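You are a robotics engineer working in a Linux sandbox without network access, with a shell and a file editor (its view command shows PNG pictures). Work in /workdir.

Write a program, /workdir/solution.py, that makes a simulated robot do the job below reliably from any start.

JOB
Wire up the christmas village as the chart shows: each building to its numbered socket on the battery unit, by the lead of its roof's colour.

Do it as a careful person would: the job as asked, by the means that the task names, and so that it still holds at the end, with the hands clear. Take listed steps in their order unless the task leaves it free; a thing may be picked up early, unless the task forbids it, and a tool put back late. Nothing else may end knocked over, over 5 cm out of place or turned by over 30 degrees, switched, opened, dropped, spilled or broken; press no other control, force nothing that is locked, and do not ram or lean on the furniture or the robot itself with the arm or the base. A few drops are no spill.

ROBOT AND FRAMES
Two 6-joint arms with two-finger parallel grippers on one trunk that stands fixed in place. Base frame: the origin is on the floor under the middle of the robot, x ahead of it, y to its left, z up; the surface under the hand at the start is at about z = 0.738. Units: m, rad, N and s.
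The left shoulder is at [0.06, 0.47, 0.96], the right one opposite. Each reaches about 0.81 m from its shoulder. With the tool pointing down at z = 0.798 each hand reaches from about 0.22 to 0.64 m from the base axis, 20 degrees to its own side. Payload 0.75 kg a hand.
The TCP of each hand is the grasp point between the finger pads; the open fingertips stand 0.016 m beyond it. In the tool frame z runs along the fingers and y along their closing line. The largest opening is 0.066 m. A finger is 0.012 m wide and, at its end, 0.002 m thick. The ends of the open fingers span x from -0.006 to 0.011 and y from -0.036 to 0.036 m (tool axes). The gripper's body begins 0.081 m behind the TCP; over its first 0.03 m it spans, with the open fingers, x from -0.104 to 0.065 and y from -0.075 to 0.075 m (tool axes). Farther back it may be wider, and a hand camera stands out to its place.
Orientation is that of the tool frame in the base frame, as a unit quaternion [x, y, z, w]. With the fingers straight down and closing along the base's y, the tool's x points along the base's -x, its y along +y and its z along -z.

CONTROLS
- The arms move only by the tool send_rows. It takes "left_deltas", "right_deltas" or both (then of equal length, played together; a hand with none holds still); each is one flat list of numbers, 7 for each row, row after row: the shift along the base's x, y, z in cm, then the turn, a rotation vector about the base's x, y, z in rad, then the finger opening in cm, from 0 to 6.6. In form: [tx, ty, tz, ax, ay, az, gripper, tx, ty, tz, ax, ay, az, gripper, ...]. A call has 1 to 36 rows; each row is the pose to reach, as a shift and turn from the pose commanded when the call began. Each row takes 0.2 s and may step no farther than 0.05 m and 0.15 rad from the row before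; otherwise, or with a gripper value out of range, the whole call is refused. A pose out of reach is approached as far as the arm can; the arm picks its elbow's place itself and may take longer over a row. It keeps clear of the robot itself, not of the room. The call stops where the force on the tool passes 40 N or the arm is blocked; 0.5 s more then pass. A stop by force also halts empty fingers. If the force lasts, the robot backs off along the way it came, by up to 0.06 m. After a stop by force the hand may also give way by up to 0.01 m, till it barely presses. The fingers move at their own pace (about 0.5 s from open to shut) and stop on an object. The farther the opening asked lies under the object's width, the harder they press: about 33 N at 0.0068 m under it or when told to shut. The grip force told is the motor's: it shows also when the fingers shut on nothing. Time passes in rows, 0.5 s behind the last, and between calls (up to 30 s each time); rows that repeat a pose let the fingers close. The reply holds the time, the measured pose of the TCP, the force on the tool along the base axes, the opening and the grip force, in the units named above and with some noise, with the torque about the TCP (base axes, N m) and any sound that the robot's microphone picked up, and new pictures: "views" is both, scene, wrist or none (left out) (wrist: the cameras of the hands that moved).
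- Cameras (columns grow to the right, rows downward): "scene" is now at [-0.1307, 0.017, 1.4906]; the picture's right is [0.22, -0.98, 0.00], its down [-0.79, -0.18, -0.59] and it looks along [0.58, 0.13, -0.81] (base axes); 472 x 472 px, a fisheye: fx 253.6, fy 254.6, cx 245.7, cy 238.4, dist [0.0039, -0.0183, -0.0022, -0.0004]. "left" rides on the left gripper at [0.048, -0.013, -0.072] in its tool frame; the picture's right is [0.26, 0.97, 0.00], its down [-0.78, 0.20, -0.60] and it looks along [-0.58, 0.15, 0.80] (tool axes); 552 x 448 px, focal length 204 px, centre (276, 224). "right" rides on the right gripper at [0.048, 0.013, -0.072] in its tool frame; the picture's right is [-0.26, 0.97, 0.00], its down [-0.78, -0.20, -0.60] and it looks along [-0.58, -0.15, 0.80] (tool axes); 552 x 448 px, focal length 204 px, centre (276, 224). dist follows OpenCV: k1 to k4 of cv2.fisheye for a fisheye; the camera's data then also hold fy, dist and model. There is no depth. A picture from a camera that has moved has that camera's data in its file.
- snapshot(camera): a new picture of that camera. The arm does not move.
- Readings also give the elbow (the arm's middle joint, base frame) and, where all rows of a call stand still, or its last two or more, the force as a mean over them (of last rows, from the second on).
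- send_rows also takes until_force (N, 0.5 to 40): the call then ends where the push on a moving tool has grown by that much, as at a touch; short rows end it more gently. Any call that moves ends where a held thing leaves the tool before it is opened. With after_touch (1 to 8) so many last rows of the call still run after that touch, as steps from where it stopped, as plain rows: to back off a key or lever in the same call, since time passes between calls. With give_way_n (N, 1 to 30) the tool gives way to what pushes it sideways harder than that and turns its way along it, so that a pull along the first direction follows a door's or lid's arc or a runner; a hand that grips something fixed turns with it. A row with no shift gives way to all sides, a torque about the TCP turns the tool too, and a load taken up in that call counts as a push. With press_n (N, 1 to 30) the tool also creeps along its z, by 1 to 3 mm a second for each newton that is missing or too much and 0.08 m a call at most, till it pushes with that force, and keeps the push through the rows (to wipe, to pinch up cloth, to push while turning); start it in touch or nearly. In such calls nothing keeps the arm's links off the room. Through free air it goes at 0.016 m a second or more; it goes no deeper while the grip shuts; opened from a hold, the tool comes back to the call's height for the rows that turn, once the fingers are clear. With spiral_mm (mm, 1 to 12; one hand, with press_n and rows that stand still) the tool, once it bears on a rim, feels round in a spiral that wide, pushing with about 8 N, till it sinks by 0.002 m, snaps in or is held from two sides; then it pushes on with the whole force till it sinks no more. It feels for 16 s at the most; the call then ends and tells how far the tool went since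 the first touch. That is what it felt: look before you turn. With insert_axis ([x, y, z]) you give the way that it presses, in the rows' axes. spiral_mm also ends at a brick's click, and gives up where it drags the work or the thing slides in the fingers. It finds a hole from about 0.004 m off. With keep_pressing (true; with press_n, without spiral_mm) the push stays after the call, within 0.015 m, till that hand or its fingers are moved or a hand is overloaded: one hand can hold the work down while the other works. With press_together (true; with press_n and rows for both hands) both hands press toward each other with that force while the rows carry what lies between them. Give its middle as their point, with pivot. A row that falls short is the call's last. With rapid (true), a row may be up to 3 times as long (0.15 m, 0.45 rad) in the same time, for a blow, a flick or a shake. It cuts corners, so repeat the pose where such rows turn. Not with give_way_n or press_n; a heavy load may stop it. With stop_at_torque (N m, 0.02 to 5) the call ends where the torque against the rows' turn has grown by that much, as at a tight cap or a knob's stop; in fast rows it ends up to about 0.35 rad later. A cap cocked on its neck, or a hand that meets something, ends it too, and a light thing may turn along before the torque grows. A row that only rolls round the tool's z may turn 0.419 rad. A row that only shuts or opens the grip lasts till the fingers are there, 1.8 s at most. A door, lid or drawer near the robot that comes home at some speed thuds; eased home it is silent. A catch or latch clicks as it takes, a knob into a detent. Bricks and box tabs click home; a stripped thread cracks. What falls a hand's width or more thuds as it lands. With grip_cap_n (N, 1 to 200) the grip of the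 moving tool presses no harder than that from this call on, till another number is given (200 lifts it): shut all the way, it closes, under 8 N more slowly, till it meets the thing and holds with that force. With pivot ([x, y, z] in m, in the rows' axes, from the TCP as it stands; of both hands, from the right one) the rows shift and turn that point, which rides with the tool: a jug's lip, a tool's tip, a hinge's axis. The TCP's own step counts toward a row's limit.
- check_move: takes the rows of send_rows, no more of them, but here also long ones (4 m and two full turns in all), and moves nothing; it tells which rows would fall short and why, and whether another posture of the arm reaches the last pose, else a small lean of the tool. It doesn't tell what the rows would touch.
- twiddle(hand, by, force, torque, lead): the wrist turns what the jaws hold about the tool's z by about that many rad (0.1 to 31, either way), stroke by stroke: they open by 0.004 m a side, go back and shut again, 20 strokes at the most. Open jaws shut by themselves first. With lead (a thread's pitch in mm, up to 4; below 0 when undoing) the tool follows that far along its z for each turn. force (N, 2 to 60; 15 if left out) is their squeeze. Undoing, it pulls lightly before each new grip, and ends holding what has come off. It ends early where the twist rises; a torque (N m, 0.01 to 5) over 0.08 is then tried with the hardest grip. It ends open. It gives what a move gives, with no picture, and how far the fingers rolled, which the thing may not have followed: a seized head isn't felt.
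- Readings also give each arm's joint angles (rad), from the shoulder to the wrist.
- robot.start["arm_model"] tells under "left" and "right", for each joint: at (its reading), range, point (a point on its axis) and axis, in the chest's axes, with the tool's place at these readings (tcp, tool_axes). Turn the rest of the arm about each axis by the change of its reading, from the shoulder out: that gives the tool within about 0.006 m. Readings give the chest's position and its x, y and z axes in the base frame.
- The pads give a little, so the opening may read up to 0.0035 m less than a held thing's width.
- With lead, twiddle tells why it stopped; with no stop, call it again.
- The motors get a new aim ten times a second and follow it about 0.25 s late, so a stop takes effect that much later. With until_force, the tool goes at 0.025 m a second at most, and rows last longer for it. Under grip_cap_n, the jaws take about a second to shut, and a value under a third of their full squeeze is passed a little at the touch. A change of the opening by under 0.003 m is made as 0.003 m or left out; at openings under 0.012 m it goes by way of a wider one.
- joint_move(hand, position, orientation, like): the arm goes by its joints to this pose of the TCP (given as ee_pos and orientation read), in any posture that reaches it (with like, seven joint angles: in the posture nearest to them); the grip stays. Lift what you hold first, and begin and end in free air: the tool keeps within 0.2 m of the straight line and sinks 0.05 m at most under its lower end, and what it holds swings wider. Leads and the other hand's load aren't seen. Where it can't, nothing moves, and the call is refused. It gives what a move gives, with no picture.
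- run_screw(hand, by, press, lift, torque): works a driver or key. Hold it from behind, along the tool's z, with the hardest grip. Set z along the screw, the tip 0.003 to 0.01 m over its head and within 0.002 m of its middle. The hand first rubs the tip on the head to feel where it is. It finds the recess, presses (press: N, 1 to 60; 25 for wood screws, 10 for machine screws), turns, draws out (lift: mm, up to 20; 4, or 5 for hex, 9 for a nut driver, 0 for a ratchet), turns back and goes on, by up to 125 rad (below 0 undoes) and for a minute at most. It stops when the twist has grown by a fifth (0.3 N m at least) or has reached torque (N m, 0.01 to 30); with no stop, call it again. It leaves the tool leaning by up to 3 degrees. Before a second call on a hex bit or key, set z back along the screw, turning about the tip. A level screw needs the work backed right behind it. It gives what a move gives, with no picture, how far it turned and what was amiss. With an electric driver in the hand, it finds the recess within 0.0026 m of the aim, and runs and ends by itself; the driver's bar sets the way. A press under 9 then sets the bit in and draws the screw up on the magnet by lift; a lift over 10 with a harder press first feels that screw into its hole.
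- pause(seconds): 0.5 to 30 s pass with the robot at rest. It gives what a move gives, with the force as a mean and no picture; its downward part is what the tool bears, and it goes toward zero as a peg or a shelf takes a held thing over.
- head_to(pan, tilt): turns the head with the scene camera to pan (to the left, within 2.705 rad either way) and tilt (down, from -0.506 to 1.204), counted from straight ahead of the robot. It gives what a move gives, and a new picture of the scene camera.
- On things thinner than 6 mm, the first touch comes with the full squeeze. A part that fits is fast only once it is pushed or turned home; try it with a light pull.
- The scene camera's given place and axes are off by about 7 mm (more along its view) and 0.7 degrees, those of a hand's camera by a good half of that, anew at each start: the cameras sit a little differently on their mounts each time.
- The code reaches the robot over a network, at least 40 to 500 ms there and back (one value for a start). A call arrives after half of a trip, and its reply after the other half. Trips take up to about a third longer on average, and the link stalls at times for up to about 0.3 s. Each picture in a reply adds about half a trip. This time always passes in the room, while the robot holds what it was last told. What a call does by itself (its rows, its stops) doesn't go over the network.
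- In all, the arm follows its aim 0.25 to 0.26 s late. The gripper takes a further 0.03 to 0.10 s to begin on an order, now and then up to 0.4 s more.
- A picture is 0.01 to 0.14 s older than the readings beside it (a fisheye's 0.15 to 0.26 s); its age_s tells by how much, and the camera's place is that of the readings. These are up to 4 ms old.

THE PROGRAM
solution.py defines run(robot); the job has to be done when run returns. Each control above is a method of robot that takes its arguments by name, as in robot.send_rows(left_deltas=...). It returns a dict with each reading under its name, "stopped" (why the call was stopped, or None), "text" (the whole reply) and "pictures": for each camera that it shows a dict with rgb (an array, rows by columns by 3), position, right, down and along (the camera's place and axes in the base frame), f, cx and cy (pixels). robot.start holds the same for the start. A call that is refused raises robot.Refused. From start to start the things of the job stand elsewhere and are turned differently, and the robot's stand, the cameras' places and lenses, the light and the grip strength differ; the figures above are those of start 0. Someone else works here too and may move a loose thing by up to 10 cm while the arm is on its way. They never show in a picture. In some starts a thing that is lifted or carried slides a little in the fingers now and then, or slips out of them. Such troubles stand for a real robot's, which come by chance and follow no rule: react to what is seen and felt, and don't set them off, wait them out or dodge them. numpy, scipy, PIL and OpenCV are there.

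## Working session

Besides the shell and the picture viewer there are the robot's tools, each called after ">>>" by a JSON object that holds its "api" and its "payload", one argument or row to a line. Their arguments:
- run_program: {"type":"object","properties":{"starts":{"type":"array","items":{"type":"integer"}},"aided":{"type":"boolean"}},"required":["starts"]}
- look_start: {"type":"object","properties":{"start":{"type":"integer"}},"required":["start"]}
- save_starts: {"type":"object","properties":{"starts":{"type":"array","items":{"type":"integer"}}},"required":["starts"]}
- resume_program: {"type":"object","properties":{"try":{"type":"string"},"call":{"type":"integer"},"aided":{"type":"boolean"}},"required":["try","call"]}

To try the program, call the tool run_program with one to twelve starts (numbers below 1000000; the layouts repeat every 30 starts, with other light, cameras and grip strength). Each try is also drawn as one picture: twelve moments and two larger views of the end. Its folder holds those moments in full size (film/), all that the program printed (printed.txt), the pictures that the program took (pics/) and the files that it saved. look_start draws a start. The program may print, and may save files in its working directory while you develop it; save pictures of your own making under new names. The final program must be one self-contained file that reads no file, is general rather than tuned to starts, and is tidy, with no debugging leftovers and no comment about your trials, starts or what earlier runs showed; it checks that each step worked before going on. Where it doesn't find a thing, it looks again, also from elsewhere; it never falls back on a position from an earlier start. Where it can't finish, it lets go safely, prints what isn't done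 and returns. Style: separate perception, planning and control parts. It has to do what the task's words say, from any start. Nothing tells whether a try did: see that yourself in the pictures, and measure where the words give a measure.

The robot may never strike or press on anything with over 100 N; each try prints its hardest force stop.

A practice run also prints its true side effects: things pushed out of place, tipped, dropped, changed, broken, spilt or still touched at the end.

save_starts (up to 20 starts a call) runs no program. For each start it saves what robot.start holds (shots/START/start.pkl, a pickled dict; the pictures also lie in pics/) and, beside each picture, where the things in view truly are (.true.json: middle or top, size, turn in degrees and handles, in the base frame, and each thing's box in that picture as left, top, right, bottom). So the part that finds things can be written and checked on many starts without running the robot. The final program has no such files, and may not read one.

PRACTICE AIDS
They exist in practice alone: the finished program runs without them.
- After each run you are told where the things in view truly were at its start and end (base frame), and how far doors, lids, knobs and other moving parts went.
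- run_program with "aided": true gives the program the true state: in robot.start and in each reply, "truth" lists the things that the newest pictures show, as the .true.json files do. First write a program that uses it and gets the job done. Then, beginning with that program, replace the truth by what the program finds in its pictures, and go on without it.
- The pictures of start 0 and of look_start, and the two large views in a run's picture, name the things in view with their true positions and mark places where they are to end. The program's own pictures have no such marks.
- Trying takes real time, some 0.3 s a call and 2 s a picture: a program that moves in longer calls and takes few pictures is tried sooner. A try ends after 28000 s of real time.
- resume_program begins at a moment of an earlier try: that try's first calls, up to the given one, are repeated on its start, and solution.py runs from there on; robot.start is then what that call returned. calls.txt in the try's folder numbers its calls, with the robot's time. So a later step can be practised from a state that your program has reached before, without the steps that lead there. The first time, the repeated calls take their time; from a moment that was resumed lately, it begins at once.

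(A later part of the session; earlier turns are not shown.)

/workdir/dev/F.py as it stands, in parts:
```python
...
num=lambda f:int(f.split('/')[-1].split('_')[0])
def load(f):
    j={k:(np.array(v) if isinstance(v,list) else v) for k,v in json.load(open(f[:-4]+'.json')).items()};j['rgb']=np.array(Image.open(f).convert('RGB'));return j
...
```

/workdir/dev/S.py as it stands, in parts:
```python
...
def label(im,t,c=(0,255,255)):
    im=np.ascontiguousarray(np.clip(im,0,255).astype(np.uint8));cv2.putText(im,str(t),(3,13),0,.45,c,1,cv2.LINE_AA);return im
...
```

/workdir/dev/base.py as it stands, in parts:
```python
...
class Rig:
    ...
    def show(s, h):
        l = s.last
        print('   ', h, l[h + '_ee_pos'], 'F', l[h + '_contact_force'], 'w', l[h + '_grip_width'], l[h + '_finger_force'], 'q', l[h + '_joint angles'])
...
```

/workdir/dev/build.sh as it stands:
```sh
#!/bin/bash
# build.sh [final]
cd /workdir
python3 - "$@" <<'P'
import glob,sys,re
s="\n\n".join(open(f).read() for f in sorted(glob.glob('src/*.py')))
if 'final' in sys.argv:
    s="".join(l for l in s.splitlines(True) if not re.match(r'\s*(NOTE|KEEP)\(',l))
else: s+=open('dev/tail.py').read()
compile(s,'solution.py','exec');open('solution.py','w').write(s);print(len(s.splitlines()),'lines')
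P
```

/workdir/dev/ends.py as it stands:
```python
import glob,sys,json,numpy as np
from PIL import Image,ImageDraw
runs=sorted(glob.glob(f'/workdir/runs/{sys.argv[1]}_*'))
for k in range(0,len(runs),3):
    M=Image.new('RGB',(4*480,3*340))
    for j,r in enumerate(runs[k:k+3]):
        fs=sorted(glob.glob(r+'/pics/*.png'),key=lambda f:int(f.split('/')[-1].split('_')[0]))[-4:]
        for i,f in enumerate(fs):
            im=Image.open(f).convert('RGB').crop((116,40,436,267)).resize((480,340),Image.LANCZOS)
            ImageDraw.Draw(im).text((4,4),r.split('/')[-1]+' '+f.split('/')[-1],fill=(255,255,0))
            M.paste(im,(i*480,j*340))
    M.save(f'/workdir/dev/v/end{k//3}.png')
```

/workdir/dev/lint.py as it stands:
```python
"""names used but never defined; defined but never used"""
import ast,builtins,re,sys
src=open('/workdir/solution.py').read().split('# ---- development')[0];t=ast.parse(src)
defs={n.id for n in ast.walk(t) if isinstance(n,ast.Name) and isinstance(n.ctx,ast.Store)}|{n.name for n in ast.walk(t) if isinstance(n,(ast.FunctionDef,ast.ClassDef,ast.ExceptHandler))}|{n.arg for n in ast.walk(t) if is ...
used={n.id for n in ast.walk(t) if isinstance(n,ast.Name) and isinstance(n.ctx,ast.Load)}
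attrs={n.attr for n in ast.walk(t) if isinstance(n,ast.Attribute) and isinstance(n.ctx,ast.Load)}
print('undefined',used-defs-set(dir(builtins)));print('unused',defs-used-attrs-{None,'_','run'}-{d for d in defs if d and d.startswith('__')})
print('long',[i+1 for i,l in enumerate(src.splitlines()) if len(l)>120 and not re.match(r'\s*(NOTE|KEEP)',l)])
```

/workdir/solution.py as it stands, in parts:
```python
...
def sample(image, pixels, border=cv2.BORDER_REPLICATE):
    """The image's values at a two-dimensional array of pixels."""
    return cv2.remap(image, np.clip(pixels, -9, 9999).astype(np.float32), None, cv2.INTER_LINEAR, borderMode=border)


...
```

View /workdir/dev/v/a.png

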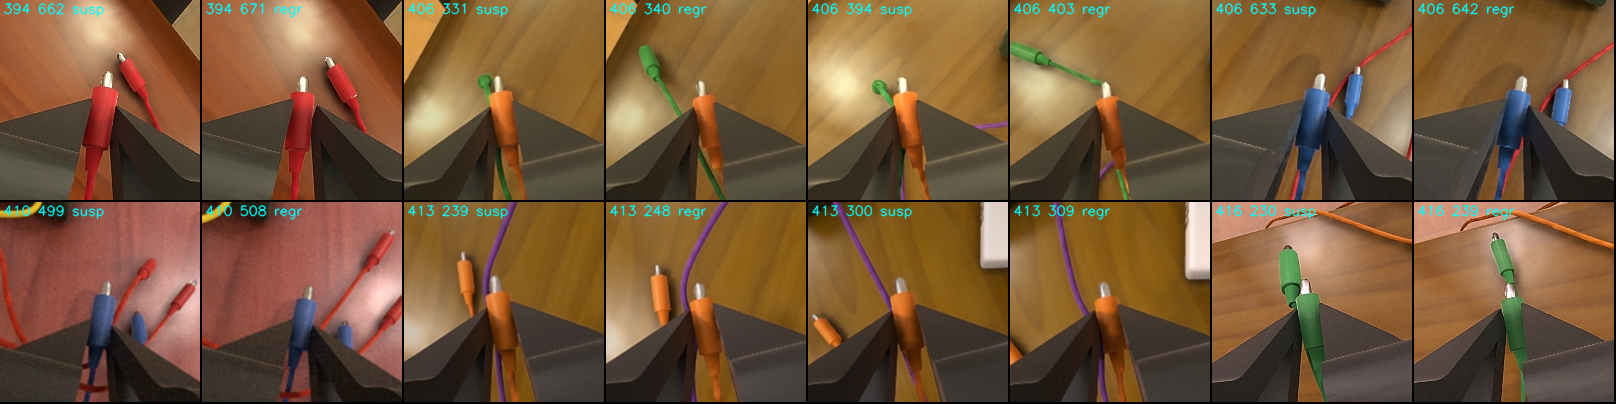

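```bash
cd /workdir; awk -F'[][ ]' '$2>318 && $2<445' runs/066_start401/notes.txt | grep -v -E "glide| go | held" | cut -c1-110; python dev/ends.py 066
```

```text
[320 None]   hole [-0.3  0.9  0. ] [ 514.9 -178.7  759.2]
[322 None]   hole [ 0.3 -0.6  0. ] [ 515.4 -179.4  758.9]
[324 None]   hole [-0.3  0.6  0. ] [ 516.  -179.9  758.4]
[333 577.4]   ENTER True 4 -1.6 [-4.2 -0.2 -4. ] []
[334 578.6]   press 5 [-0.   0.1 -0.1] [1.81, 1.92, 7.59] [] 0.0103
[335 579.8]   press 8 [-0.   0.1 -0.2] [-0.21, 0.71, 11.47] [] 0.0103
[336 581.0]   press 11 [-0.2  0.1 -0.3] [1.81, 3.0, 14.35] [] 0.0103
[337 582.3]   press 14 [-0.3  0.1 -0.5] [1.86, 3.33, 16.67] [] 0.0103
[338 583.5]   press 17 [-0.3 -0.1 -1.5] [0.62, 2.39, 19.07] [] 0.0103
[339 584.7]   press 20 [-0.3 -0.1 -1.6] [0.6, 2.13, 22.28] [] 0.0103
[340 586.0]   press 23 [-0.2 -0.1 -2.4] [1.93, 2.34, 24.64] [] 0.0103
[341 587.2]   press 26 [-0.2 -0.2 -2.8] [1.46, 2.73, 29.69] [] 0.0103
[342 588.4]   press 29 [-0.2 -0.1 -2.8] [-0.54, 0.12, 30.85] [] 0.0103
[343 589.6]   press 32 [-0.8 -0.1 -7.1] [2.67, 1.49, 29.95] [] 0.0103
[344 590.9]   press 35 [-0.6 -0.1 -7.3] [-1.17, 0.85, 36.98] [] 0.0103
[345 592.3]   HOME False 32 [-1.  -0.3 -6.9] []
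[350 600.0]   SHOULDER 0.0042 []
[351 601.2]   press 5 [-0.2  0.1  0. ] [1.02, 0.74, 6.58] [] 0.0042
[352 602.4]   press 8 [-0.2  0.1 -0.1] [0.64, 1.69, 9.77] [] 0.0042
[353 603.6]   press 11 [-0.3  0.3 -0.1] [1.32, 2.18, 13.45] [] 0.0042
[354 604.9]   press 14 [-0.4  0.3 -0.2] [0.73, 3.36, 17.27] [] 0.0042
[355 606.2]   press 17 [-0.4  0.3 -0.2] [0.54, 2.66, 19.38] [] 0.0042
[356 607.5]   press 20 [-0.4  0.3 -0.3] [0.81, 2.94, 22.12] [] 0.0042
[357 608.7]   press 23 [-0.5  0.3 -0.3] [0.59, 3.06, 26.27] [] 0.0042
[358 609.9]   press 26 [-0.4  0.4 -0.3] [-1.09, 2.06, 28.67] [] 0.0042
[359 611.1]   press 29 [-0.4  0.5 -0.3] [-1.25, 0.36, 30.35] [] 0.0042
[360 612.3]   press 32 [-0.4  0.4 -0.4] [-0.85, 1.56, 35.5] [] 0.0042
[361 613.7]   HOME False 32 [-0.7  0.3  0.1] []
[368 None]   STANDS [-3.4  2.5 16.2] [11.2 -8.8] 0.67 []
[372 626.9]   SHOULDER 0.0061 []
[374 631.0]   righted 0.0063 []
[375 632.2]   press 5 [-0.   0.2  0. ] [-1.24, -0.71, 9.16] [] 0.0063
[376 633.4]   press 8 [-0.3  0.3 -0.1] [0.17, 2.05, 11.43] [] 0.0063
[377 634.6]   press 11 [-0.3  0.4 -0.2] [-2.27, 0.57, 16.18] [] 0.0063
[378 635.9]   press 14 [-0.3  0.5 -0.2] [-1.09, 1.44, 17.98] [] 0.0063
[379 637.1]   press 17 [-0.4  0.5 -0.3] [-0.56, 2.17, 19.9] [] 0.0063
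[380 638.3]   press 20 [-1.2  1.3 -1.1] [-1.15, 2.73, 24.09] [] 0.0063
[381 639.5]   press 23 [-1.2  1.3 -1.2] [-0.81, 4.41, 27.04] [] 0.0063
[382 640.7]   press 26 [-1.2  1.3 -1.2] [-2.45, 2.75, 28.16] [] 0.0063
[383 641.9]   press 29 [-1.2  1.3 -1.2] [-1.37, 2.89, 30.54] [] 0.0063
[384 643.1]   press 32 [-1.2  1.3 -1.2] [-2.4, 2.15, 34.68] [] 0.0063
[385 644.6]   HOME False 32 [-1.7  1.  -0.8] []
[392 None]   STANDS [-2.4  2.4 16. ] [ 7.9 -8.3] 0.67 []
[396 658.2]   SHOULDER 0.0101 []
[398 662.2]   righted 0.0101 []
[399 663.5]   press 5 [-0.6  0.6  0. ] [0.17, 0.27, 7.99] [] 0.0101
[400 664.7]   press 8 [-0.5  0.6 -0.1] [-0.68, 2.26, 10.49] [] 0.0101
[401 665.9]   press 11 [-0.5  0.7 -0.2] [-0.79, 3.25, 15.14] [] 0.0101
[402 667.1]   press 14 [-0.6  0.8 -0.2] [-1.76, 2.17, 17.8] [] 0.0101
[403 668.3]   press 17 [-0.9  0.8 -0.4] [-0.6, 3.57, 20.48] [] 0.0101
[404 669.5]   press 20 [-0.9  0.8 -0.5] [-1.69, 3.08, 21.9] [] 0.0101
[405 670.8]   press 23 [-0.9  0.9 -0.6] [-1.37, 2.69, 25.87] [] 0.0101
[406 672.0]   press 26 [-1.   0.9 -1. ] [-0.18, 3.91, 28.06] [] 0.0101
[407 673.2]   press 29 [-1.1  0.6 -3.4] [-0.32, 2.05, 28.77] [] 0.0103
[408 674.5]   press 32 [-1.   0.7 -9. ] [1.19, 2.77, 28.72] [] 0.0103
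[409 675.7]   press 35 [ -1.3   0.9 -18.3] [3.33, 3.65, 28.85] [] 0.0103
[410 677.1]   HOME False 32 [ -1.4   1.  -18.2] []
[417 None]   STANDS [-2.5  2.3 16.5] [ 7.5 -6.8] 0.72 []
[421 690.4]   SHOULDER 0.0057 []
[423 694.7]   righted 0.0055 []
[424 695.9]   press 5 [-0.6  0.1  0. ] [0.29, 0.67, 6.71] [] 0.0055
[425 697.1]   press 8 [-0.6  0.2 -0.1] [-0.13, 2.33, 10.33] [] 0.0055
[426 698.3]   press 11 [-0.7  0.5 -0.2] [-1.4, 1.33, 15.43] [] 0.0055
[427 699.5]   press 14 [-0.7  0.6 -0.3] [-1.72, 1.53, 18.46] [] 0.0055
[428 700.7]   press 17 [-0.6  1.  -0.5] [-2.3, 1.28, 21.24] [] 0.0055
[429 702.0]   press 20 [-0.5  1.  -0.5] [-1.33, 3.2, 23.8] [] 0.0055
[430 703.2]   press 23 [-0.5  1.  -0.6] [-1.34, 1.79, 25.8] [] 0.0055
[431 704.4]   press 26 [-0.4  0.9 -0.6] [-0.54, 3.08, 27.38] [] 0.0055
[432 705.6]   press 29 [-0.4  0.8 -0.9] [-0.21, 1.69, 29.92] [] 0.0055
[433 706.8]   press 32 [-1.1 -0.3 -3.8] [-0.02, 1.13, 30.49] [] 0.0055
[434 708.2]   HOME True 32 [-1.2 -0.5 -3.6] []
[443 None]  plugs at [ 0.2366 -0.0969] [('orange', 0.88)]
[443 None] PICK right Plug(colour='orange', middle=array([ 0.2276, -0.1084,  0.7472]), axis=array([-0.8389,  0
```

View /workdir/dev/v/end0.png

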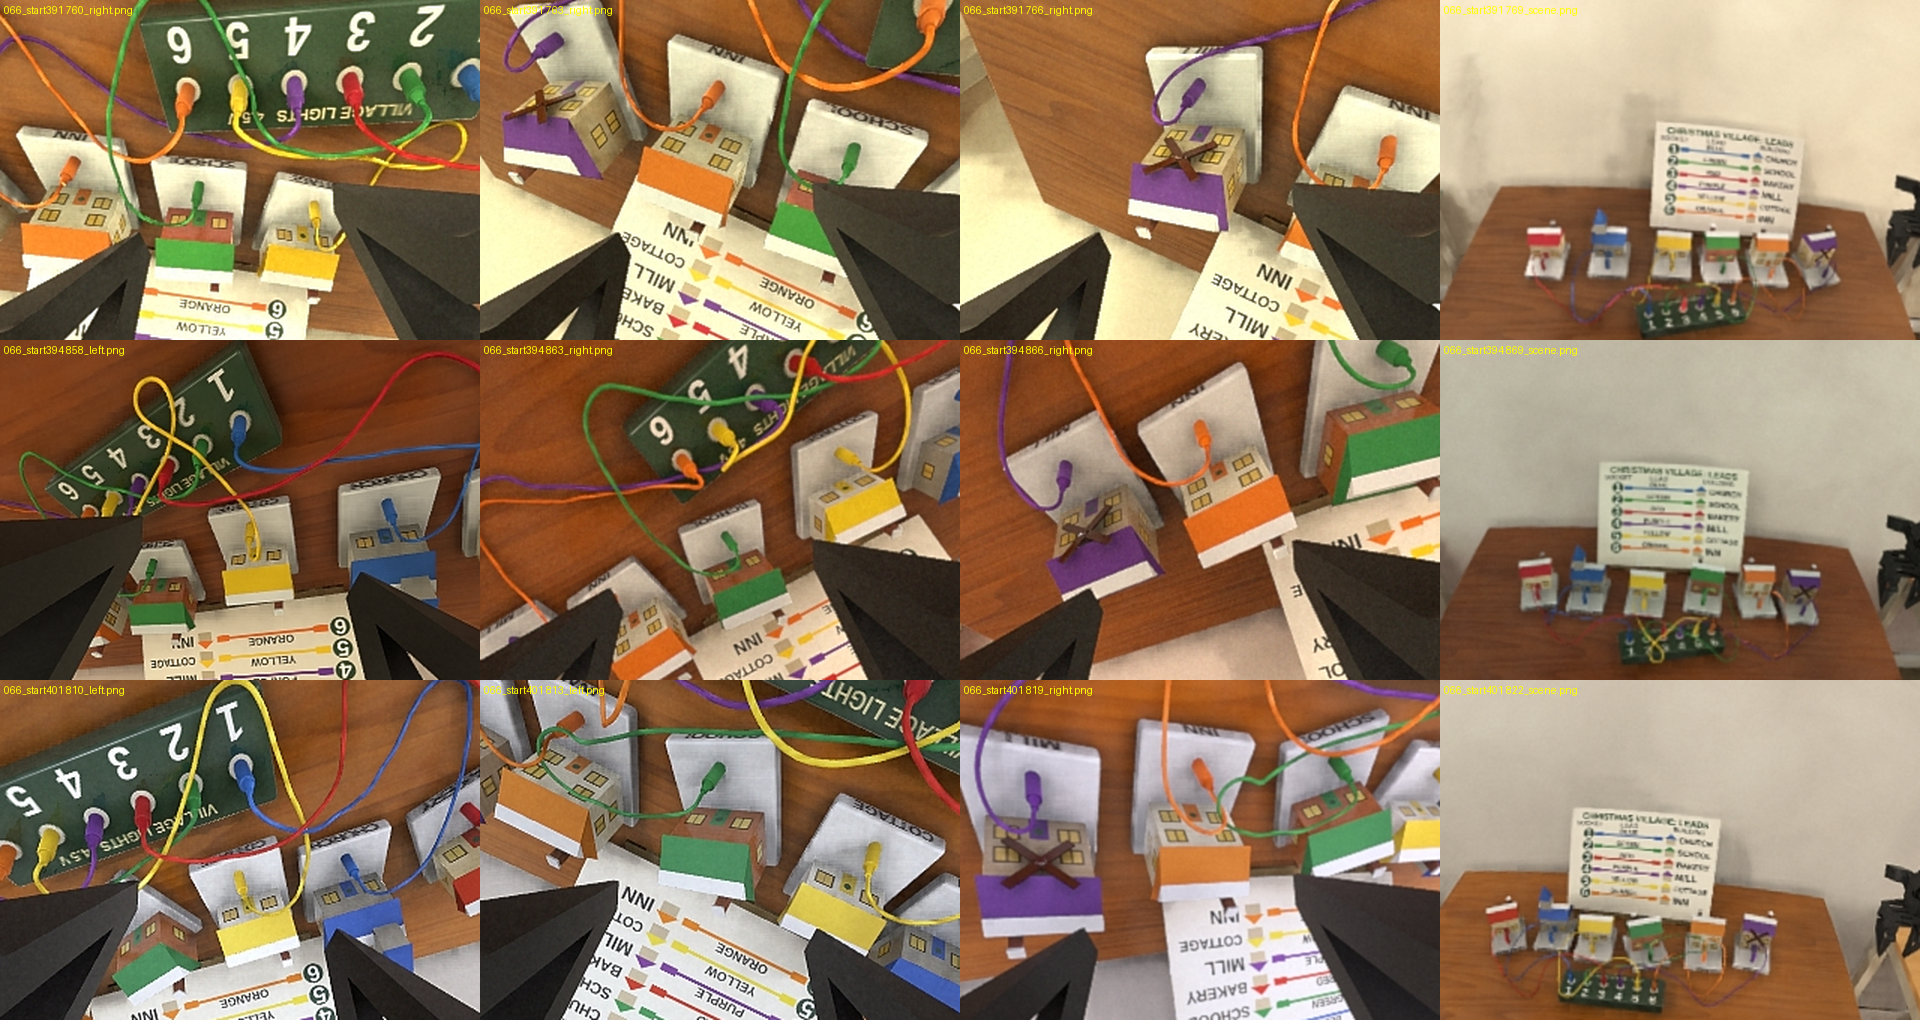

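```bash
cd /workdir/dev; ./build.sh final && python lint.py; cp ../solution.py final_067.py; md5sum ../solution.py; grep -n -i -E "NOTE|KEEP|_tilt|truth|open\(|pickle|trial|debug|todo|layout" ../solution.py | head -20; python - <<'P'
import random
random.seed()
L=random.sample(range(30),30);print([l+30*random.randrange(20,300) for l in L])
P
```

```text
2373 lines
undefined set()
unused set()
long []
febd5a6c0d1ff8356fffd8059b4871c3  ../solution.py
37:    return v / np.linalg.norm(v, axis=-1, keepdims=True)
375:    return level - 0.55 * level.mean(-1, keepdims=True)
439:        off = np.maximum(np.linalg.norm(local[..., :2], axis=-1, keepdims=True), 1e-9)
804:    behind = np.sum(middles * axes, -1, keepdims=True)
1157:        """Postures between which even joint motion keeps the TCP near the straight line."""
1179:        """A clear way from here, over the cords unless it is to be low; with a plug it keeps near the straight line."""
1223:        """Whether the hand and wrist keep well away from the robot's own trunk and shoulder."""
1546:    """Moves one arm through true postures, and keeps track of what its motors aim at."""
1553:        self.note(robot.start)
1559:    def note(self, reply):
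1608:            self.note(self.robot.send_rows(**{f"{self.hand}_deltas": np.round(deltas, 6).ravel().tolist()}))
1626:            self.note(self.robot.joint_move(hand=self.hand, position=aim.p.tolist(),
1649:        self.note(self.robot.pause(seconds=0.5))
2061:    """Takes the cameras to the things and keeps the picture of the village up to date."""
[3511, 6114, 5468, 5578, 8777, 2470, 7130, 8182, 8923, 8703, 2534, 3951, 2197, 6779, 4565, 6676, 8322, 6701, 2055, 5569, 7560, 5194, 5127, 6296, 7022, 4968, 5965, 4763, 8346, 7989]
```

>>> {"api": "run_program", "payload": {
  "starts": [3511,6114,5468,5578,8777,2470,7130,8182,8923,8703,2534,3951]
}}

```text
start 3511: the program ran to its end; ended at 1294 s after 690 calls; force stops 0; side effects: none; picture: runs/067_start3511/film.png
truly, at the start (base frame, m): red lead middle [0.264, 0.224, 0.745]; red plug middle [0.221, 0.071, 0.749], turned 171.0 degrees; red plug middle [0.258, 0.065, 0.749], turned 171.0 degrees; blue lead middle [0.407, 0.24, 0.745]; blue plug middle [0.353, 0.122, 0.749], turned 138.0 degrees; blue plug middle [0.382, 0.096, 0.749], turned 138.0 degrees; yellow lead middle [0.46, 0.223, 0.745]; yellow plug middle [0.426, 0.083, 0.749], turned 173.0 degrees; yellow plug middle [0.462, 0.078, 0.749], turned 173.0 degrees; green lead middle [0.29, -0.464, 0.745]; green plug middle [0.234, -0.332, 0.749], turned 16.0 degrees; green plug middle [0.27, -0.321, 0.749], turned 16.0 degrees; orange lead middle [0.351, -0.429, 0.745]; orange plug middle [0.322, -0.288, 0.749], turned 4.0 degrees; orange plug middle [0.359, -0.286, 0.749], turned 1.0 degrees; purple lead middle [0.384, -0.487, 0.746]
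truly, at the end (base frame, m): red lead middle [0.422, 0.117, 0.791]; red plug middle [0.383, -0.093, 0.793], turned 78.0 degrees; red plug middle [0.524, 0.256, 0.774], turned 100.0 degrees; blue lead middle [0.435, 0.099, 0.792]; blue plug middle [0.369, -0.014, 0.792], turned 54.0 degrees; blue plug middle [0.526, 0.088, 0.776], turned 100.0 degrees; yellow lead middle [0.455, -0.051, 0.792]; yellow plug middle [0.397, -0.171, 0.793], turned 78.0 degrees; yellow plug middle [0.52, -0.076, 0.775], turned 49.0 degrees; green lead middle [0.418, -0.197, 0.816]; green plug middle [0.376, -0.053, 0.792], turned 145.0 degrees; orange lead middle [0.437, -0.339, 0.79]; orange plug middle [0.404, -0.211, 0.793], turned 119.0 degrees; orange plug middle [0.496, -0.333, 0.774], turned 84.0 degrees; purple lead middle [0.44, -0.34, 0.777]; purple plug middle [0.39, -0.132, 0.793], turned 94.0 degrees
12 of 12 plugs are home in their sockets.

start 6114: the program ran to its end; ended at 1632 s after 852 calls; force stops 0; side effects: none; picture: runs/067_start6114/film.png
truly, at the start (base frame, m): red lead middle [0.426, 0.205, 0.749]; red plug middle [0.329, 0.078, 0.751], turned 150.0 degrees; red plug middle [0.362, 0.061, 0.752], turned 147.0 degrees; blue lead middle [0.387, 0.191, 0.747]; blue plug middle [0.404, 0.049, 0.751], turned -165.0 degrees; blue plug middle [0.442, 0.058, 0.751], turned -166.0 degrees; yellow lead middle [0.532, 0.236, 0.747]; yellow plug middle [0.492, 0.097, 0.751], turned 171.0 degrees; yellow plug middle [0.529, 0.092, 0.751], turned 171.0 degrees; green lead middle [0.334, -0.326, 0.747]; green plug middle [0.264, -0.201, 0.751], turned 24.0 degrees; green plug middle [0.298, -0.187, 0.751], turned 24.0 degrees; orange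 lead middle [0.358, -0.449, 0.748]; orange plug middle [0.362, -0.301, 0.751], turned -9.0 degrees; orange plug middle [0.402, -0.317, 0.751], turned -3.0 degrees; purple lead middle [0.484, -0.473, 0.747]
truly, at the end (base frame, m): red lead middle [0.537, 0.06, 0.798]; red plug middle [0.447, -0.113, 0.795], turned 3.0 degrees; red plug middle [0.613, 0.229, 0.777], turned 104.0 degrees; blue lead middle [0.501, 0.063, 0.803]; blue plug middle [0.437, -0.033, 0.795], turned -30.0 degrees; blue plug middle [0.597, 0.08, 0.777], turned 88.0 degrees; yellow lead middle [0.54, -0.099, 0.805]; yellow plug middle [0.457, -0.192, 0.795], turned -3.0 degrees; yellow plug middle [0.598, -0.082, 0.777], turned 111.0 degrees; green lead middle [0.465, -0.219, 0.802]; green plug middle [0.442, -0.073, 0.795], turned 112.0 degrees; green plug middle [0.572, -0.226, 0.777], turned 43.0 degrees; orange lead middle [0.501, -0.368, 0.794]; orange plug middle [0.461, -0.232, 0.796], turned 97.0 degrees; purple lead middle [0.507, -0.356, 0.783]; purple plug middle [0.452, -0.152, 0.796], turned 86.0 degrees
12 of 12 plugs are home in their sockets.

start 5468: the program ran to its end; ended at 1086 s after 673 calls; force stops 0; side effects: none; picture: runs/067_start5468/film.png
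truly, at the start (base frame, m): red lead middle [0.274, 0.246, 0.746]; red plug middle [0.23, 0.094, 0.75], turned 171.0 degrees; red plug middle [0.267, 0.088, 0.75], turned 171.0 degrees; blue lead middle [0.412, 0.334, 0.747]; blue plug middle [0.353, 0.202, 0.75], turned 162.0 degrees; blue plug middle [0.389, 0.191, 0.75], turned 162.0 degrees; yellow lead middle [0.463, 0.358, 0.747]; yellow plug middle [0.439, 0.218, 0.75], turned 173.0 degrees; yellow plug middle [0.475, 0.212, 0.75], turned 178.0 degrees; green lead middle [0.268, -0.276, 0.746]; green plug middle [0.282, -0.133, 0.75], turned 2.0 degrees; orange lead middle [0.378, -0.37, 0.746]; orange plug middle [0.366, -0.227, 0.75], turned -3.0 degrees; orange plug middle [0.404, -0.229, 0.75], turned -3.0 degrees; purple lead middle [0.465, -0.378, 0.746]; purple plug middle [0.445, -0.229, 0.75], turned 18.0 degrees
truly, at the end (base frame, m): red lead middle [0.458, 0.189, 0.793]; red plug middle [0.4, -0.011, 0.794], turned 70.0 degrees; red plug middle [0.559, 0.331, 0.776], turned 106.0 degrees; blue lead middle [0.508, 0.17, 0.802]; blue plug middle [0.412, 0.068, 0.794], turned 33.0 degrees; blue plug middle [0.537, 0.186, 0.776], turned 147.0 degrees; yellow lead middle [0.487, 0.062, 0.816]; yellow plug middle [0.388, -0.09, 0.795], turned 33.0 degrees; yellow plug middle [0.532, 0.066, 0.776], turned 81.0 degrees; green lead middle [0.466, -0.085, 0.79]; green plug middle [0.406, 0.028, 0.794], turned 105.0 degrees; green plug middle [0.496, -0.052, 0.777], turned 156.0 degrees; orange lead middle [0.449, -0.244, 0.788]; orange plug middle [0.551, -0.228, 0.776], turned 72.0 degrees; orange plug middle [0.382, -0.13, 0.795], turned 73.0 degrees; purple lead middle [0.431, -0.255, 0.781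]
12 of 12 plugs are home in their sockets.

start 5578: the program ran to its end; ended at 1094 s after 662 calls; force stops 0; side effects: none; picture: runs/067_start5578/film.png
truly, at the start (base frame, m): red lead middle [0.376, 0.36, 0.743]; red plug middle [0.358, 0.202, 0.747], turned -180.0 degrees; red plug middle [0.396, 0.202, 0.747], turned -180.0 degrees; blue lead middle [0.476, 0.314, 0.744]; blue plug middle [0.429, 0.172, 0.747], turned 168.0 degrees; blue plug middle [0.471, 0.177, 0.747], turned 176.0 degrees; yellow lead middle [0.523, 0.291, 0.743]; yellow plug middle [0.516, 0.147, 0.747], turned -176.0 degrees; yellow plug middle [0.553, 0.15, 0.747], turned -176.0 degrees; green lead middle [0.308, -0.357, 0.743]; green plug middle [0.273, -0.217, 0.747], turned 7.0 degrees; green plug middle [0.31, -0.212, 0.747], turned 7.0 degrees; orange lead middle [0.357, -0.25, 0.743]; orange plug middle [0.342, -0.107, 0.747], turned -2.0 degrees; orange plug middle [0.38, -0.108, 0.747], turned -2.0 degrees; purple lead middle [0.506, -0.423, 0.743]
truly, at the end (base frame, m): red lead middle [0.536, 0.18, 0.791]; red plug middle [0.486, -0.017, 0.79], turned 65.0 degrees; red plug middle [0.641, 0.304, 0.772], turned 102.0 degrees; blue lead middle [0.549, 0.186, 0.787]; blue plug middle [0.498, 0.063, 0.79], turned 58.0 degrees; blue plug middle [0.61, 0.177, 0.773], turned 83.0 degrees; yellow lead middle [0.542, 0.031, 0.804]; yellow plug middle [0.475, -0.096, 0.79], turned 3.0 degrees; yellow plug middle [0.605, 0.035, 0.773], turned 64.0 degrees; green lead middle [0.524, -0.113, 0.815]; green plug middle [0.492, 0.023, 0.79], turned 106.0 degrees; green plug middle [0.613, -0.099, 0.772], turned 93.0 degrees; orange lead middle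 [0.51, -0.269, 0.787]; orange plug middle [0.47, -0.135, 0.791], turned 93.0 degrees; orange plug middle [0.601, -0.258, 0.773], turned 79.0 degrees; purple lead middle [0.5, -0.261, 0.771]
12 of 12 plugs are home in their sockets.

start 8777: the program ran to its end; ended at 1215 s after 727 calls; force stops 0; side effects: none; picture: runs/067_start8777/film.png
truly, at the start (base frame, m): red lead middle [0.283, 0.269, 0.751]; red plug middle [0.26, 0.112, 0.755], turned 178.0 degrees; red plug middle [0.298, 0.111, 0.755], turned 178.0 degrees; blue lead middle [0.368, 0.165, 0.751]; blue plug middle [0.315, 0.029, 0.755], turned -170.0 degrees; blue plug middle [0.353, 0.035, 0.755], turned -170.0 degrees; yellow lead middle [0.53, 0.251, 0.751]; yellow plug middle [0.485, 0.114, 0.755], turned 169.0 degrees; yellow plug middle [0.521, 0.107, 0.755], turned 169.0 degrees; green lead middle [0.302, -0.266, 0.751]; green plug middle [0.304, -0.121, 0.755], turned -8.0 degrees; green plug middle [0.341, -0.127, 0.755], turned -7.0 degrees; orange lead middle [0.32, -0.433, 0.752]; orange plug middle [0.364, -0.293, 0.755], turned -28.0 degrees; orange plug middle [0.402, -0.316, 0.755], turned -27.0 degrees; purple lead middle [0.304, -0.355, 0.752]
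truly, at the end (base frame, m): red lead middle [0.523, 0.159, 0.796]; red plug middle [0.435, -0.036, 0.8], turned 86.0 degrees; red plug middle [0.641, 0.28, 0.781], turned 39.0 degrees; blue lead middle [0.516, 0.156, 0.789]; blue plug middle [0.436, 0.044, 0.8], turned 89.0 degrees; blue plug middle [0.572, 0.118, 0.781], turned 89.0 degrees; yellow lead middle [0.518, -0.014, 0.798]; yellow plug middle [0.433, -0.116, 0.799], turned 4.0 degrees; yellow plug middle [0.543, -0.001, 0.781], turned 24.0 degrees; green lead middle [0.463, -0.133, 0.816]; green plug middle [0.435, 0.004, 0.799], turned 125.0 degrees; orange lead middle [0.46, -0.289, 0.795]; orange plug middle [0.433, -0.156, 0.799], turned 111.0 degrees; purple lead middle [0.442, -0.287, 0.781]; purple plug middle [0.434, -0.076, 0.799], turned 86.0 degrees; purple plug middle [0.544, -0.429, 0.781], turned 116.0 degrees
12 of 12 plugs are home in their sockets.

start 2470: the program ran to its end; ended at 1095 s after 657 calls; force stops 0; side effects: none; picture: runs/067_start2470/film.png
truly, at the start (base frame, m): red lead middle [0.385, 0.411, 0.739]; red plug middle [0.272, 0.3, 0.742], turned 143.0 degrees; red plug middle [0.302, 0.276, 0.742], turned 138.0 degrees; blue lead middle [0.352, 0.394, 0.739]; blue plug middle [0.351, 0.247, 0.742], turned -176.0 degrees; blue plug middle [0.417, 0.263, 0.742], turned -166.0 degrees; yellow lead middle [0.506, 0.437, 0.738]; yellow plug middle [0.468, 0.305, 0.742], turned 155.0 degrees; yellow plug middle [0.501, 0.29, 0.742], turned 155.0 degrees; green lead middle [0.333, -0.229, 0.739]; green plug middle [0.28, -0.093, 0.742], turned 13.0 degrees; green plug middle [0.315, -0.088, 0.742], turned 10.0 degrees; orange lead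 middle [0.308, -0.232, 0.738]; orange plug middle [0.382, -0.109, 0.742], turned -33.0 degrees; orange plug middle [0.412, -0.132, 0.742], turned -35.0 degrees; purple lead middle [0.481, -0.28, 0.738]
truly, at the end (base frame, m): red lead middle [0.475, 0.305, 0.786]; blue lead middle [0.49, 0.304, 0.781]; blue plug middle [0.584, 0.294, 0.767], turned 101.0 degrees; yellow lead middle [0.516, 0.141, 0.786]; yellow plug middle [0.571, 0.176, 0.767], turned 83.0 degrees; green lead middle [0.486, -0.005, 0.787]; green plug middle [0.583, 0.001, 0.768], turned 130.0 degrees; orange lead middle [0.48, -0.105, 0.77]; orange plug middle [0.551, -0.134, 0.767], turned 75.0 degrees; purple lead middle [0.509, -0.141, 0.772]; purple plug middle [0.597, -0.283, 0.768], turned 83.0 degrees; model bakery middle [0.606, 0.443, 0.791], turned -91.0 degrees
12 of 12 plugs are home in their sockets.

start 7130: the program ran to its end; ended at 1128 s after 704 calls; force stops 0; side effects: none; picture: runs/067_start7130/film.png
truly, at the start (base frame, m): red lead middle [0.425, 0.209, 0.745]; red plug middle [0.325, 0.084, 0.748], turned 150.0 degrees; red plug middle [0.359, 0.066, 0.748], turned 148.0 degrees; blue lead middle [0.414, 0.298, 0.744]; blue plug middle [0.391, 0.154, 0.748], turned 175.0 degrees; blue plug middle [0.431, 0.155, 0.748], turned 175.0 degrees; yellow lead middle [0.487, 0.282, 0.745]; yellow plug middle [0.486, 0.138, 0.748], turned -175.0 degrees; yellow plug middle [0.523, 0.143, 0.748], turned -173.0 degrees; green lead middle [0.286, -0.284, 0.742]; green plug middle [0.347, -0.153, 0.748], turned -33.0 degrees; green plug middle [0.378, -0.174, 0.748], turned -33.0 degrees; orange lead middle [0.402, -0.39, 0.744]; orange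 plug middle [0.418, -0.247, 0.748], turned -14.0 degrees; orange plug middle [0.455, -0.256, 0.748], turned -14.0 degrees; purple lead middle [0.503, -0.434, 0.744]
truly, at the end (base frame, m): red lead middle [0.565, 0.167, 0.813]; blue lead middle [0.508, 0.16, 0.783]; blue plug middle [0.582, 0.176, 0.773], turned 105.0 degrees; blue plug middle [0.497, 0.057, 0.791], turned 72.0 degrees; yellow lead middle [0.535, 0.042, 0.802]; yellow plug middle [0.474, -0.102, 0.792], turned 25.0 degrees; yellow plug middle [0.597, 0.047, 0.773], turned 75.0 degrees; green lead middle [0.524, -0.119, 0.816]; green plug middle [0.612, -0.112, 0.773], turned 105.0 degrees; orange lead middle [0.527, -0.271, 0.788]; orange plug middle [0.468, -0.141, 0.792], turned 123.0 degrees; orange plug middle [0.61, -0.279, 0.773], turned 88.0 degrees; purple lead middle [0.532, -0.268, 0.772]; purple plug middle [0.628, -0.412, 0.774], turned 75.0 degrees; model bakery middle [0.586, 0.326, 0.797], turned -98.0 degrees
12 of 12 plugs are home in their sockets.

start 8182: the program ran to its end; ended at 1181 s after 738 calls; force stops 0; side effects: none; picture: runs/067_start8182/film.png
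truly, at the start (base frame, m): red lead middle [0.315, 0.31, 0.738]; red plug middle [0.27, 0.157, 0.742], turned 170.0 degrees; red plug middle [0.307, 0.151, 0.741], turned 170.0 degrees; blue lead middle [0.437, 0.388, 0.738]; blue plug middle [0.387, 0.252, 0.741], turned 167.0 degrees; blue plug middle [0.424, 0.245, 0.741], turned 170.0 degrees; yellow lead middle [0.493, 0.372, 0.738]; yellow plug middle [0.485, 0.227, 0.741], turned 180.0 degrees; yellow plug middle [0.523, 0.231, 0.741], turned -174.0 degrees; green lead middle [0.239, -0.328, 0.738]; green plug middle [0.246, -0.184, 0.741], turned -10.0 degrees; green plug middle [0.282, -0.191, 0.741], turned -10.0 degrees; orange lead middle [0.272, -0.23, 0.738]; orange plug middle [0.272, -0.086, 0.741], turned -8.0 degrees; orange plug middle [0.31, -0.091, 0.741], turned -8.0 degrees; purple lead middle [0.412, -0.362, 0.738]
truly, at the end (base frame, m): red lead middle [0.531, 0.233, 0.779]; red plug middle [0.638, 0.363, 0.767], turned 56.0 degrees; blue lead middle [0.542, 0.22, 0.785]; blue plug middle [0.586, 0.23, 0.768], turned 90.0 degrees; yellow lead middle [0.508, 0.082, 0.801]; yellow plug middle [0.564, 0.088, 0.768], turned 79.0 degrees; green lead middle [0.484, -0.062, 0.799]; green plug middle [0.581, -0.033, 0.767], turned 90.0 degrees; orange lead middle [0.502, -0.149, 0.801]; orange plug middle [0.471, -0.081, 0.785], turned 109.0 degrees; orange plug middle [0.55, -0.196, 0.767], turned 90.0 degrees; purple lead middle [0.479, -0.203, 0.769]; model mill middle [0.576, -0.347, 0.8], turned -97.0 degrees
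12 of 12 plugs are home in their sockets.

start 8923: the program ran to its end; ended at 1589 s after 967 calls; force stops 0; side effects: none; picture: runs/067_start8923/film.png
truly, at the start (base frame, m): red lead middle [0.355, 0.493, 0.738]; red plug middle [0.348, 0.333, 0.741], turned -176.0 degrees; red plug middle [0.385, 0.339, 0.741], turned -174.0 degrees; blue lead middle [0.376, 0.398, 0.737]; blue plug middle [0.373, 0.254, 0.741], turned -174.0 degrees; blue plug middle [0.411, 0.258, 0.741], turned -174.0 degrees; yellow lead middle [0.473, 0.428, 0.737]; yellow plug middle [0.478, 0.283, 0.741], turned -171.0 degrees; yellow plug middle [0.514, 0.289, 0.741], turned -171.0 degrees; green lead middle [0.36, -0.228, 0.737]; green plug middle [0.356, -0.084, 0.741], turned -6.0 degrees; green plug middle [0.393, -0.088, 0.741], turned -6.0 degrees; orange lead middle [0.41, -0.086, 0.737]; orange plug middle [0.335, 0.036, 0.741], turned -10.0 degrees; orange plug middle [0.372, 0.03, 0.741], turned -10.0 degrees; purple lead middle [0.546, -0.25, 0.737]
truly, at the end (base frame, m): red lead middle [0.526, 0.335, 0.785]; red plug middle [0.487, 0.114, 0.785], turned 100.0 degrees; blue lead middle [0.494, 0.331, 0.768]; blue plug middle [0.465, 0.19, 0.785], turned 89.0 degrees; blue plug middle [0.584, 0.321, 0.767], turned 109.0 degrees; yellow lead middle [0.558, 0.173, 0.788]; yellow plug middle [0.51, 0.037, 0.786], turned 39.0 degrees; yellow plug middle [0.628, 0.196, 0.767], turned 92.0 degrees; green lead middle [0.508, 0.03, 0.789]; green plug middle [0.476, 0.152, 0.785], turned 124.0 degrees; green plug middle [0.611, 0.066, 0.767], turned 4.0 degrees; orange lead middle [0.571, -0.11, 0.778]; orange plug middle [0.521, -0.002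, 0.785], turned 106.0 degrees; orange plug middle [0.62, -0.106, 0.767], turned 90.0 degrees; purple lead middle [0.538, -0.132, 0.776]; purple plug middle [0.498, 0.075, 0.785], turned 118.0 degrees
12 of 12 plugs are home in their sockets.

start 8703: the program ran to its end; ended at 1165 s after 670 calls; force stops 0; side effects: none; picture: runs/067_start8703/film.png
truly, at the start (base frame, m): red lead middle [0.317, 0.194, 0.74]; red plug middle [0.228, 0.064, 0.744], turned 150.0 degrees; red plug middle [0.259, 0.045, 0.744], turned 150.0 degrees; blue lead middle [0.355, 0.301, 0.74]; blue plug middle [0.341, 0.157, 0.744], turned -174.0 degrees; blue plug middle [0.388, 0.162, 0.744], turned 175.0 degrees; yellow lead middle [0.457, 0.257, 0.74]; yellow plug middle [0.435, 0.114, 0.744], turned 178.0 degrees; yellow plug middle [0.472, 0.113, 0.744], turned 178.0 degrees; green lead middle [0.234, -0.389, 0.74]; green plug middle [0.26, -0.247, 0.744], turned -18.0 degrees; green plug middle [0.296, -0.259, 0.744], turned -18.0 degrees; orange lead middle [0.329, -0.268, 0.74]; orange plug middle [0.242, -0.152, 0.744], turned 23.0 degrees; orange plug middle [0.277, -0.137, 0.744], turned 23.0 degrees; purple lead middle [0.449, -0.385, 0.74]
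truly, at the end (base frame, m): red lead middle [0.485, 0.152, 0.792]; red plug middle [0.391, -0.035, 0.787], turned 67.0 degrees; red plug middle [0.61, 0.277, 0.77], turned 86.0 degrees; blue lead middle [0.51, 0.154, 0.791]; blue plug middle [0.404, 0.044, 0.788], turned 50.0 degrees; blue plug middle [0.554, 0.14, 0.77], turned 92.0 degrees; yellow lead middle [0.474, -0.005, 0.788]; yellow plug middle [0.378, -0.114, 0.787], turned 6.0 degrees; yellow plug middle [0.511, 0.013, 0.77], turned 16.0 degrees; green lead middle [0.465, -0.12, 0.785]; green plug middle [0.398, 0.005, 0.788], turned 143.0 degrees; green plug middle [0.534, -0.126, 0.769], turned 95.0 degrees; orange lead middle [0.436, -0.276, 0.785]; orange plug middle [0.372, -0.153, 0.787], turned 100.0 degrees; purple lead middle [0.424, -0.278, 0.782]; purple plug middle [0.385, -0.074, 0.787], turned 97.0 degrees
12 of 12 plugs are home in their sockets.

start 2534: the program ran to its end; ended at 1210 s after 741 calls; force stops 0; side effects: none; picture: runs/067_start2534/film.png
truly, at the start (base frame, m): red lead middle [0.217, 0.283, 0.716]; red plug middle [0.296, 0.158, 0.752], turned -138.0 degrees; red plug middle [0.324, 0.183, 0.752], turned -136.0 degrees; blue lead middle [0.41, 0.427, 0.748]; blue plug middle [0.401, 0.282, 0.752], turned -176.0 degrees; blue plug middle [0.439, 0.288, 0.752], turned -170.0 degrees; yellow lead middle [0.46, 0.423, 0.748]; yellow plug middle [0.475, 0.28, 0.752], turned -175.0 degrees; yellow plug middle [0.51, 0.288, 0.752], turned -165.0 degrees; green lead middle [0.294, -0.154, 0.748]; green plug middle [0.294, -0.01, 0.752], turned -7.0 degrees; green plug middle [0.331, -0.015, 0.752], turned -7.0 degrees; orange lead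 middle [0.483, -0.27, 0.748]; orange plug middle [0.422, -0.143, 0.752], turned 15.0 degrees; orange plug middle [0.456, -0.126, 0.752], turned 15.0 degrees; purple lead middle [0.512, -0.256, 0.749]
truly, at the end (base frame, m): red lead middle [0.509, 0.304, 0.79]; blue lead middle [0.543, 0.275, 0.791]; blue plug middle [0.582, 0.3, 0.777], turned 128.0 degrees; yellow lead middle [0.563, 0.177, 0.799]; yellow plug middle [0.596, 0.182, 0.777], turned 96.0 degrees; green lead middle [0.514, 0.026, 0.818]; green plug middle [0.604, 0.053, 0.777], turned 88.0 degrees; orange lead middle [0.555, -0.146, 0.803]; orange plug middle [0.596, -0.111, 0.777], turned 83.0 degrees; purple lead middle [0.545, -0.098, 0.792]; purple plug middle [0.636, -0.251, 0.777], turned 78.0 degrees
12 of 12 plugs are home in their sockets.

start 3951: the program ran to its end; ended at 1357 s after 730 calls; force stops 0; side effects: none; picture: runs/067_start3951/film.png
truly, at the start (base frame, m): red lead middle [0.32, 0.358, 0.735]; red plug middle [0.287, 0.202, 0.739], turned 174.0 degrees; red plug middle [0.322, 0.199, 0.739], turned 180.0 degrees; blue lead middle [0.369, 0.24, 0.735]; blue plug middle [0.343, 0.1, 0.739], turned 171.0 degrees; blue plug middle [0.38, 0.096, 0.739], turned -177.0 degrees; yellow lead middle [0.53, 0.368, 0.735]; yellow plug middle [0.481, 0.233, 0.739], turned 167.0 degrees; yellow plug middle [0.517, 0.225, 0.739], turned 167.0 degrees; green lead middle [0.417, -0.261, 0.738]; green plug middle [0.343, -0.143, 0.739], turned 24.0 degrees; green plug middle [0.376, -0.128, 0.739], turned 24.0 degrees; orange lead middle [0.388, -0.334, 0.735]; orange plug middle [0.405, -0.191, 0.739], turned -14.0 degrees; orange plug middle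 [0.442, -0.2, 0.739], turned -14.0 degrees; purple lead middle [0.501, -0.371, 0.735]
truly, at the end (base frame, m): red lead middle [0.515, 0.233, 0.785]; red plug middle [0.478, 0.03, 0.783], turned 70.0 degrees; red plug middle [0.613, 0.362, 0.765], turned 98.0 degrees; blue lead middle [0.511, 0.236, 0.774]; blue plug middle [0.492, 0.109, 0.783], turned 77.0 degrees; blue plug middle [0.585, 0.237, 0.765], turned 104.0 degrees; yellow lead middle [0.513, 0.085, 0.806]; yellow plug middle [0.464, -0.049, 0.784], turned 19.0 degrees; yellow plug middle [0.575, 0.096, 0.765], turned 67.0 degrees; green lead middle [0.559, -0.07, 0.772]; green plug middle [0.485, 0.069, 0.783], turned 136.0 degrees; green plug middle [0.608, -0.078, 0.765], turned 106.0 degrees; orange lead middle [0.499, -0.213, 0.784]; orange plug middle [0.457, -0.088, 0.783], turned 141.0 degrees; orange plug middle [0.588, -0.211, 0.765], turned 70.0 degrees; purple lead middle [0.501, -0.217, 0.772]
12 of 12 plugs are home in their sockets.
```

```bash
cd /workdir; md5sum solution.py dev/final_067.py; cat > dev/ends2.py <<'P'
"""ends2.py NNN: for each try, the best last view of the unit and of each building"""
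from F import *
runs=sorted(glob.glob(f'/workdir/runs/{sys.argv[1]}_*'))
rows=[]
for r in runs:
    fs=sorted(glob.glob(r+'/pics/*.png'),key=num);last=[]
    for f in fs[::-1]:
        if f.endswith('scene.png'): continue
        if json.load(open(f[:-4]+'.json'))['position'][2]<.97: break
        last.append(f)
    last=last[::-1];pick=[last[i] for i in sorted(set(np.rint(np.linspace(0,len(last)-1,6)).astype(int)))]
    row=[]
    for f in pick:
        j=load(f);im=j['rgb'][0:260,106:446]
        if j['down'][0]>0: im=im[::-1,::-1]
        row.append(label(im,r.split('start')[-1]+' '+str(num(f))))
    rows.append(row+[np.zeros((9,9,3))]*(6-len(row)))
for k in range(0,len(rows),4): show(sum(rows[k:k+4],[]),6,f'end{k//4}')
P
cd dev; python ends2.py 067
```

```text
febd5a6c0d1ff8356fffd8059b4871c3  solution.py
febd5a6c0d1ff8356fffd8059b4871c3  dev/final_067.py
```

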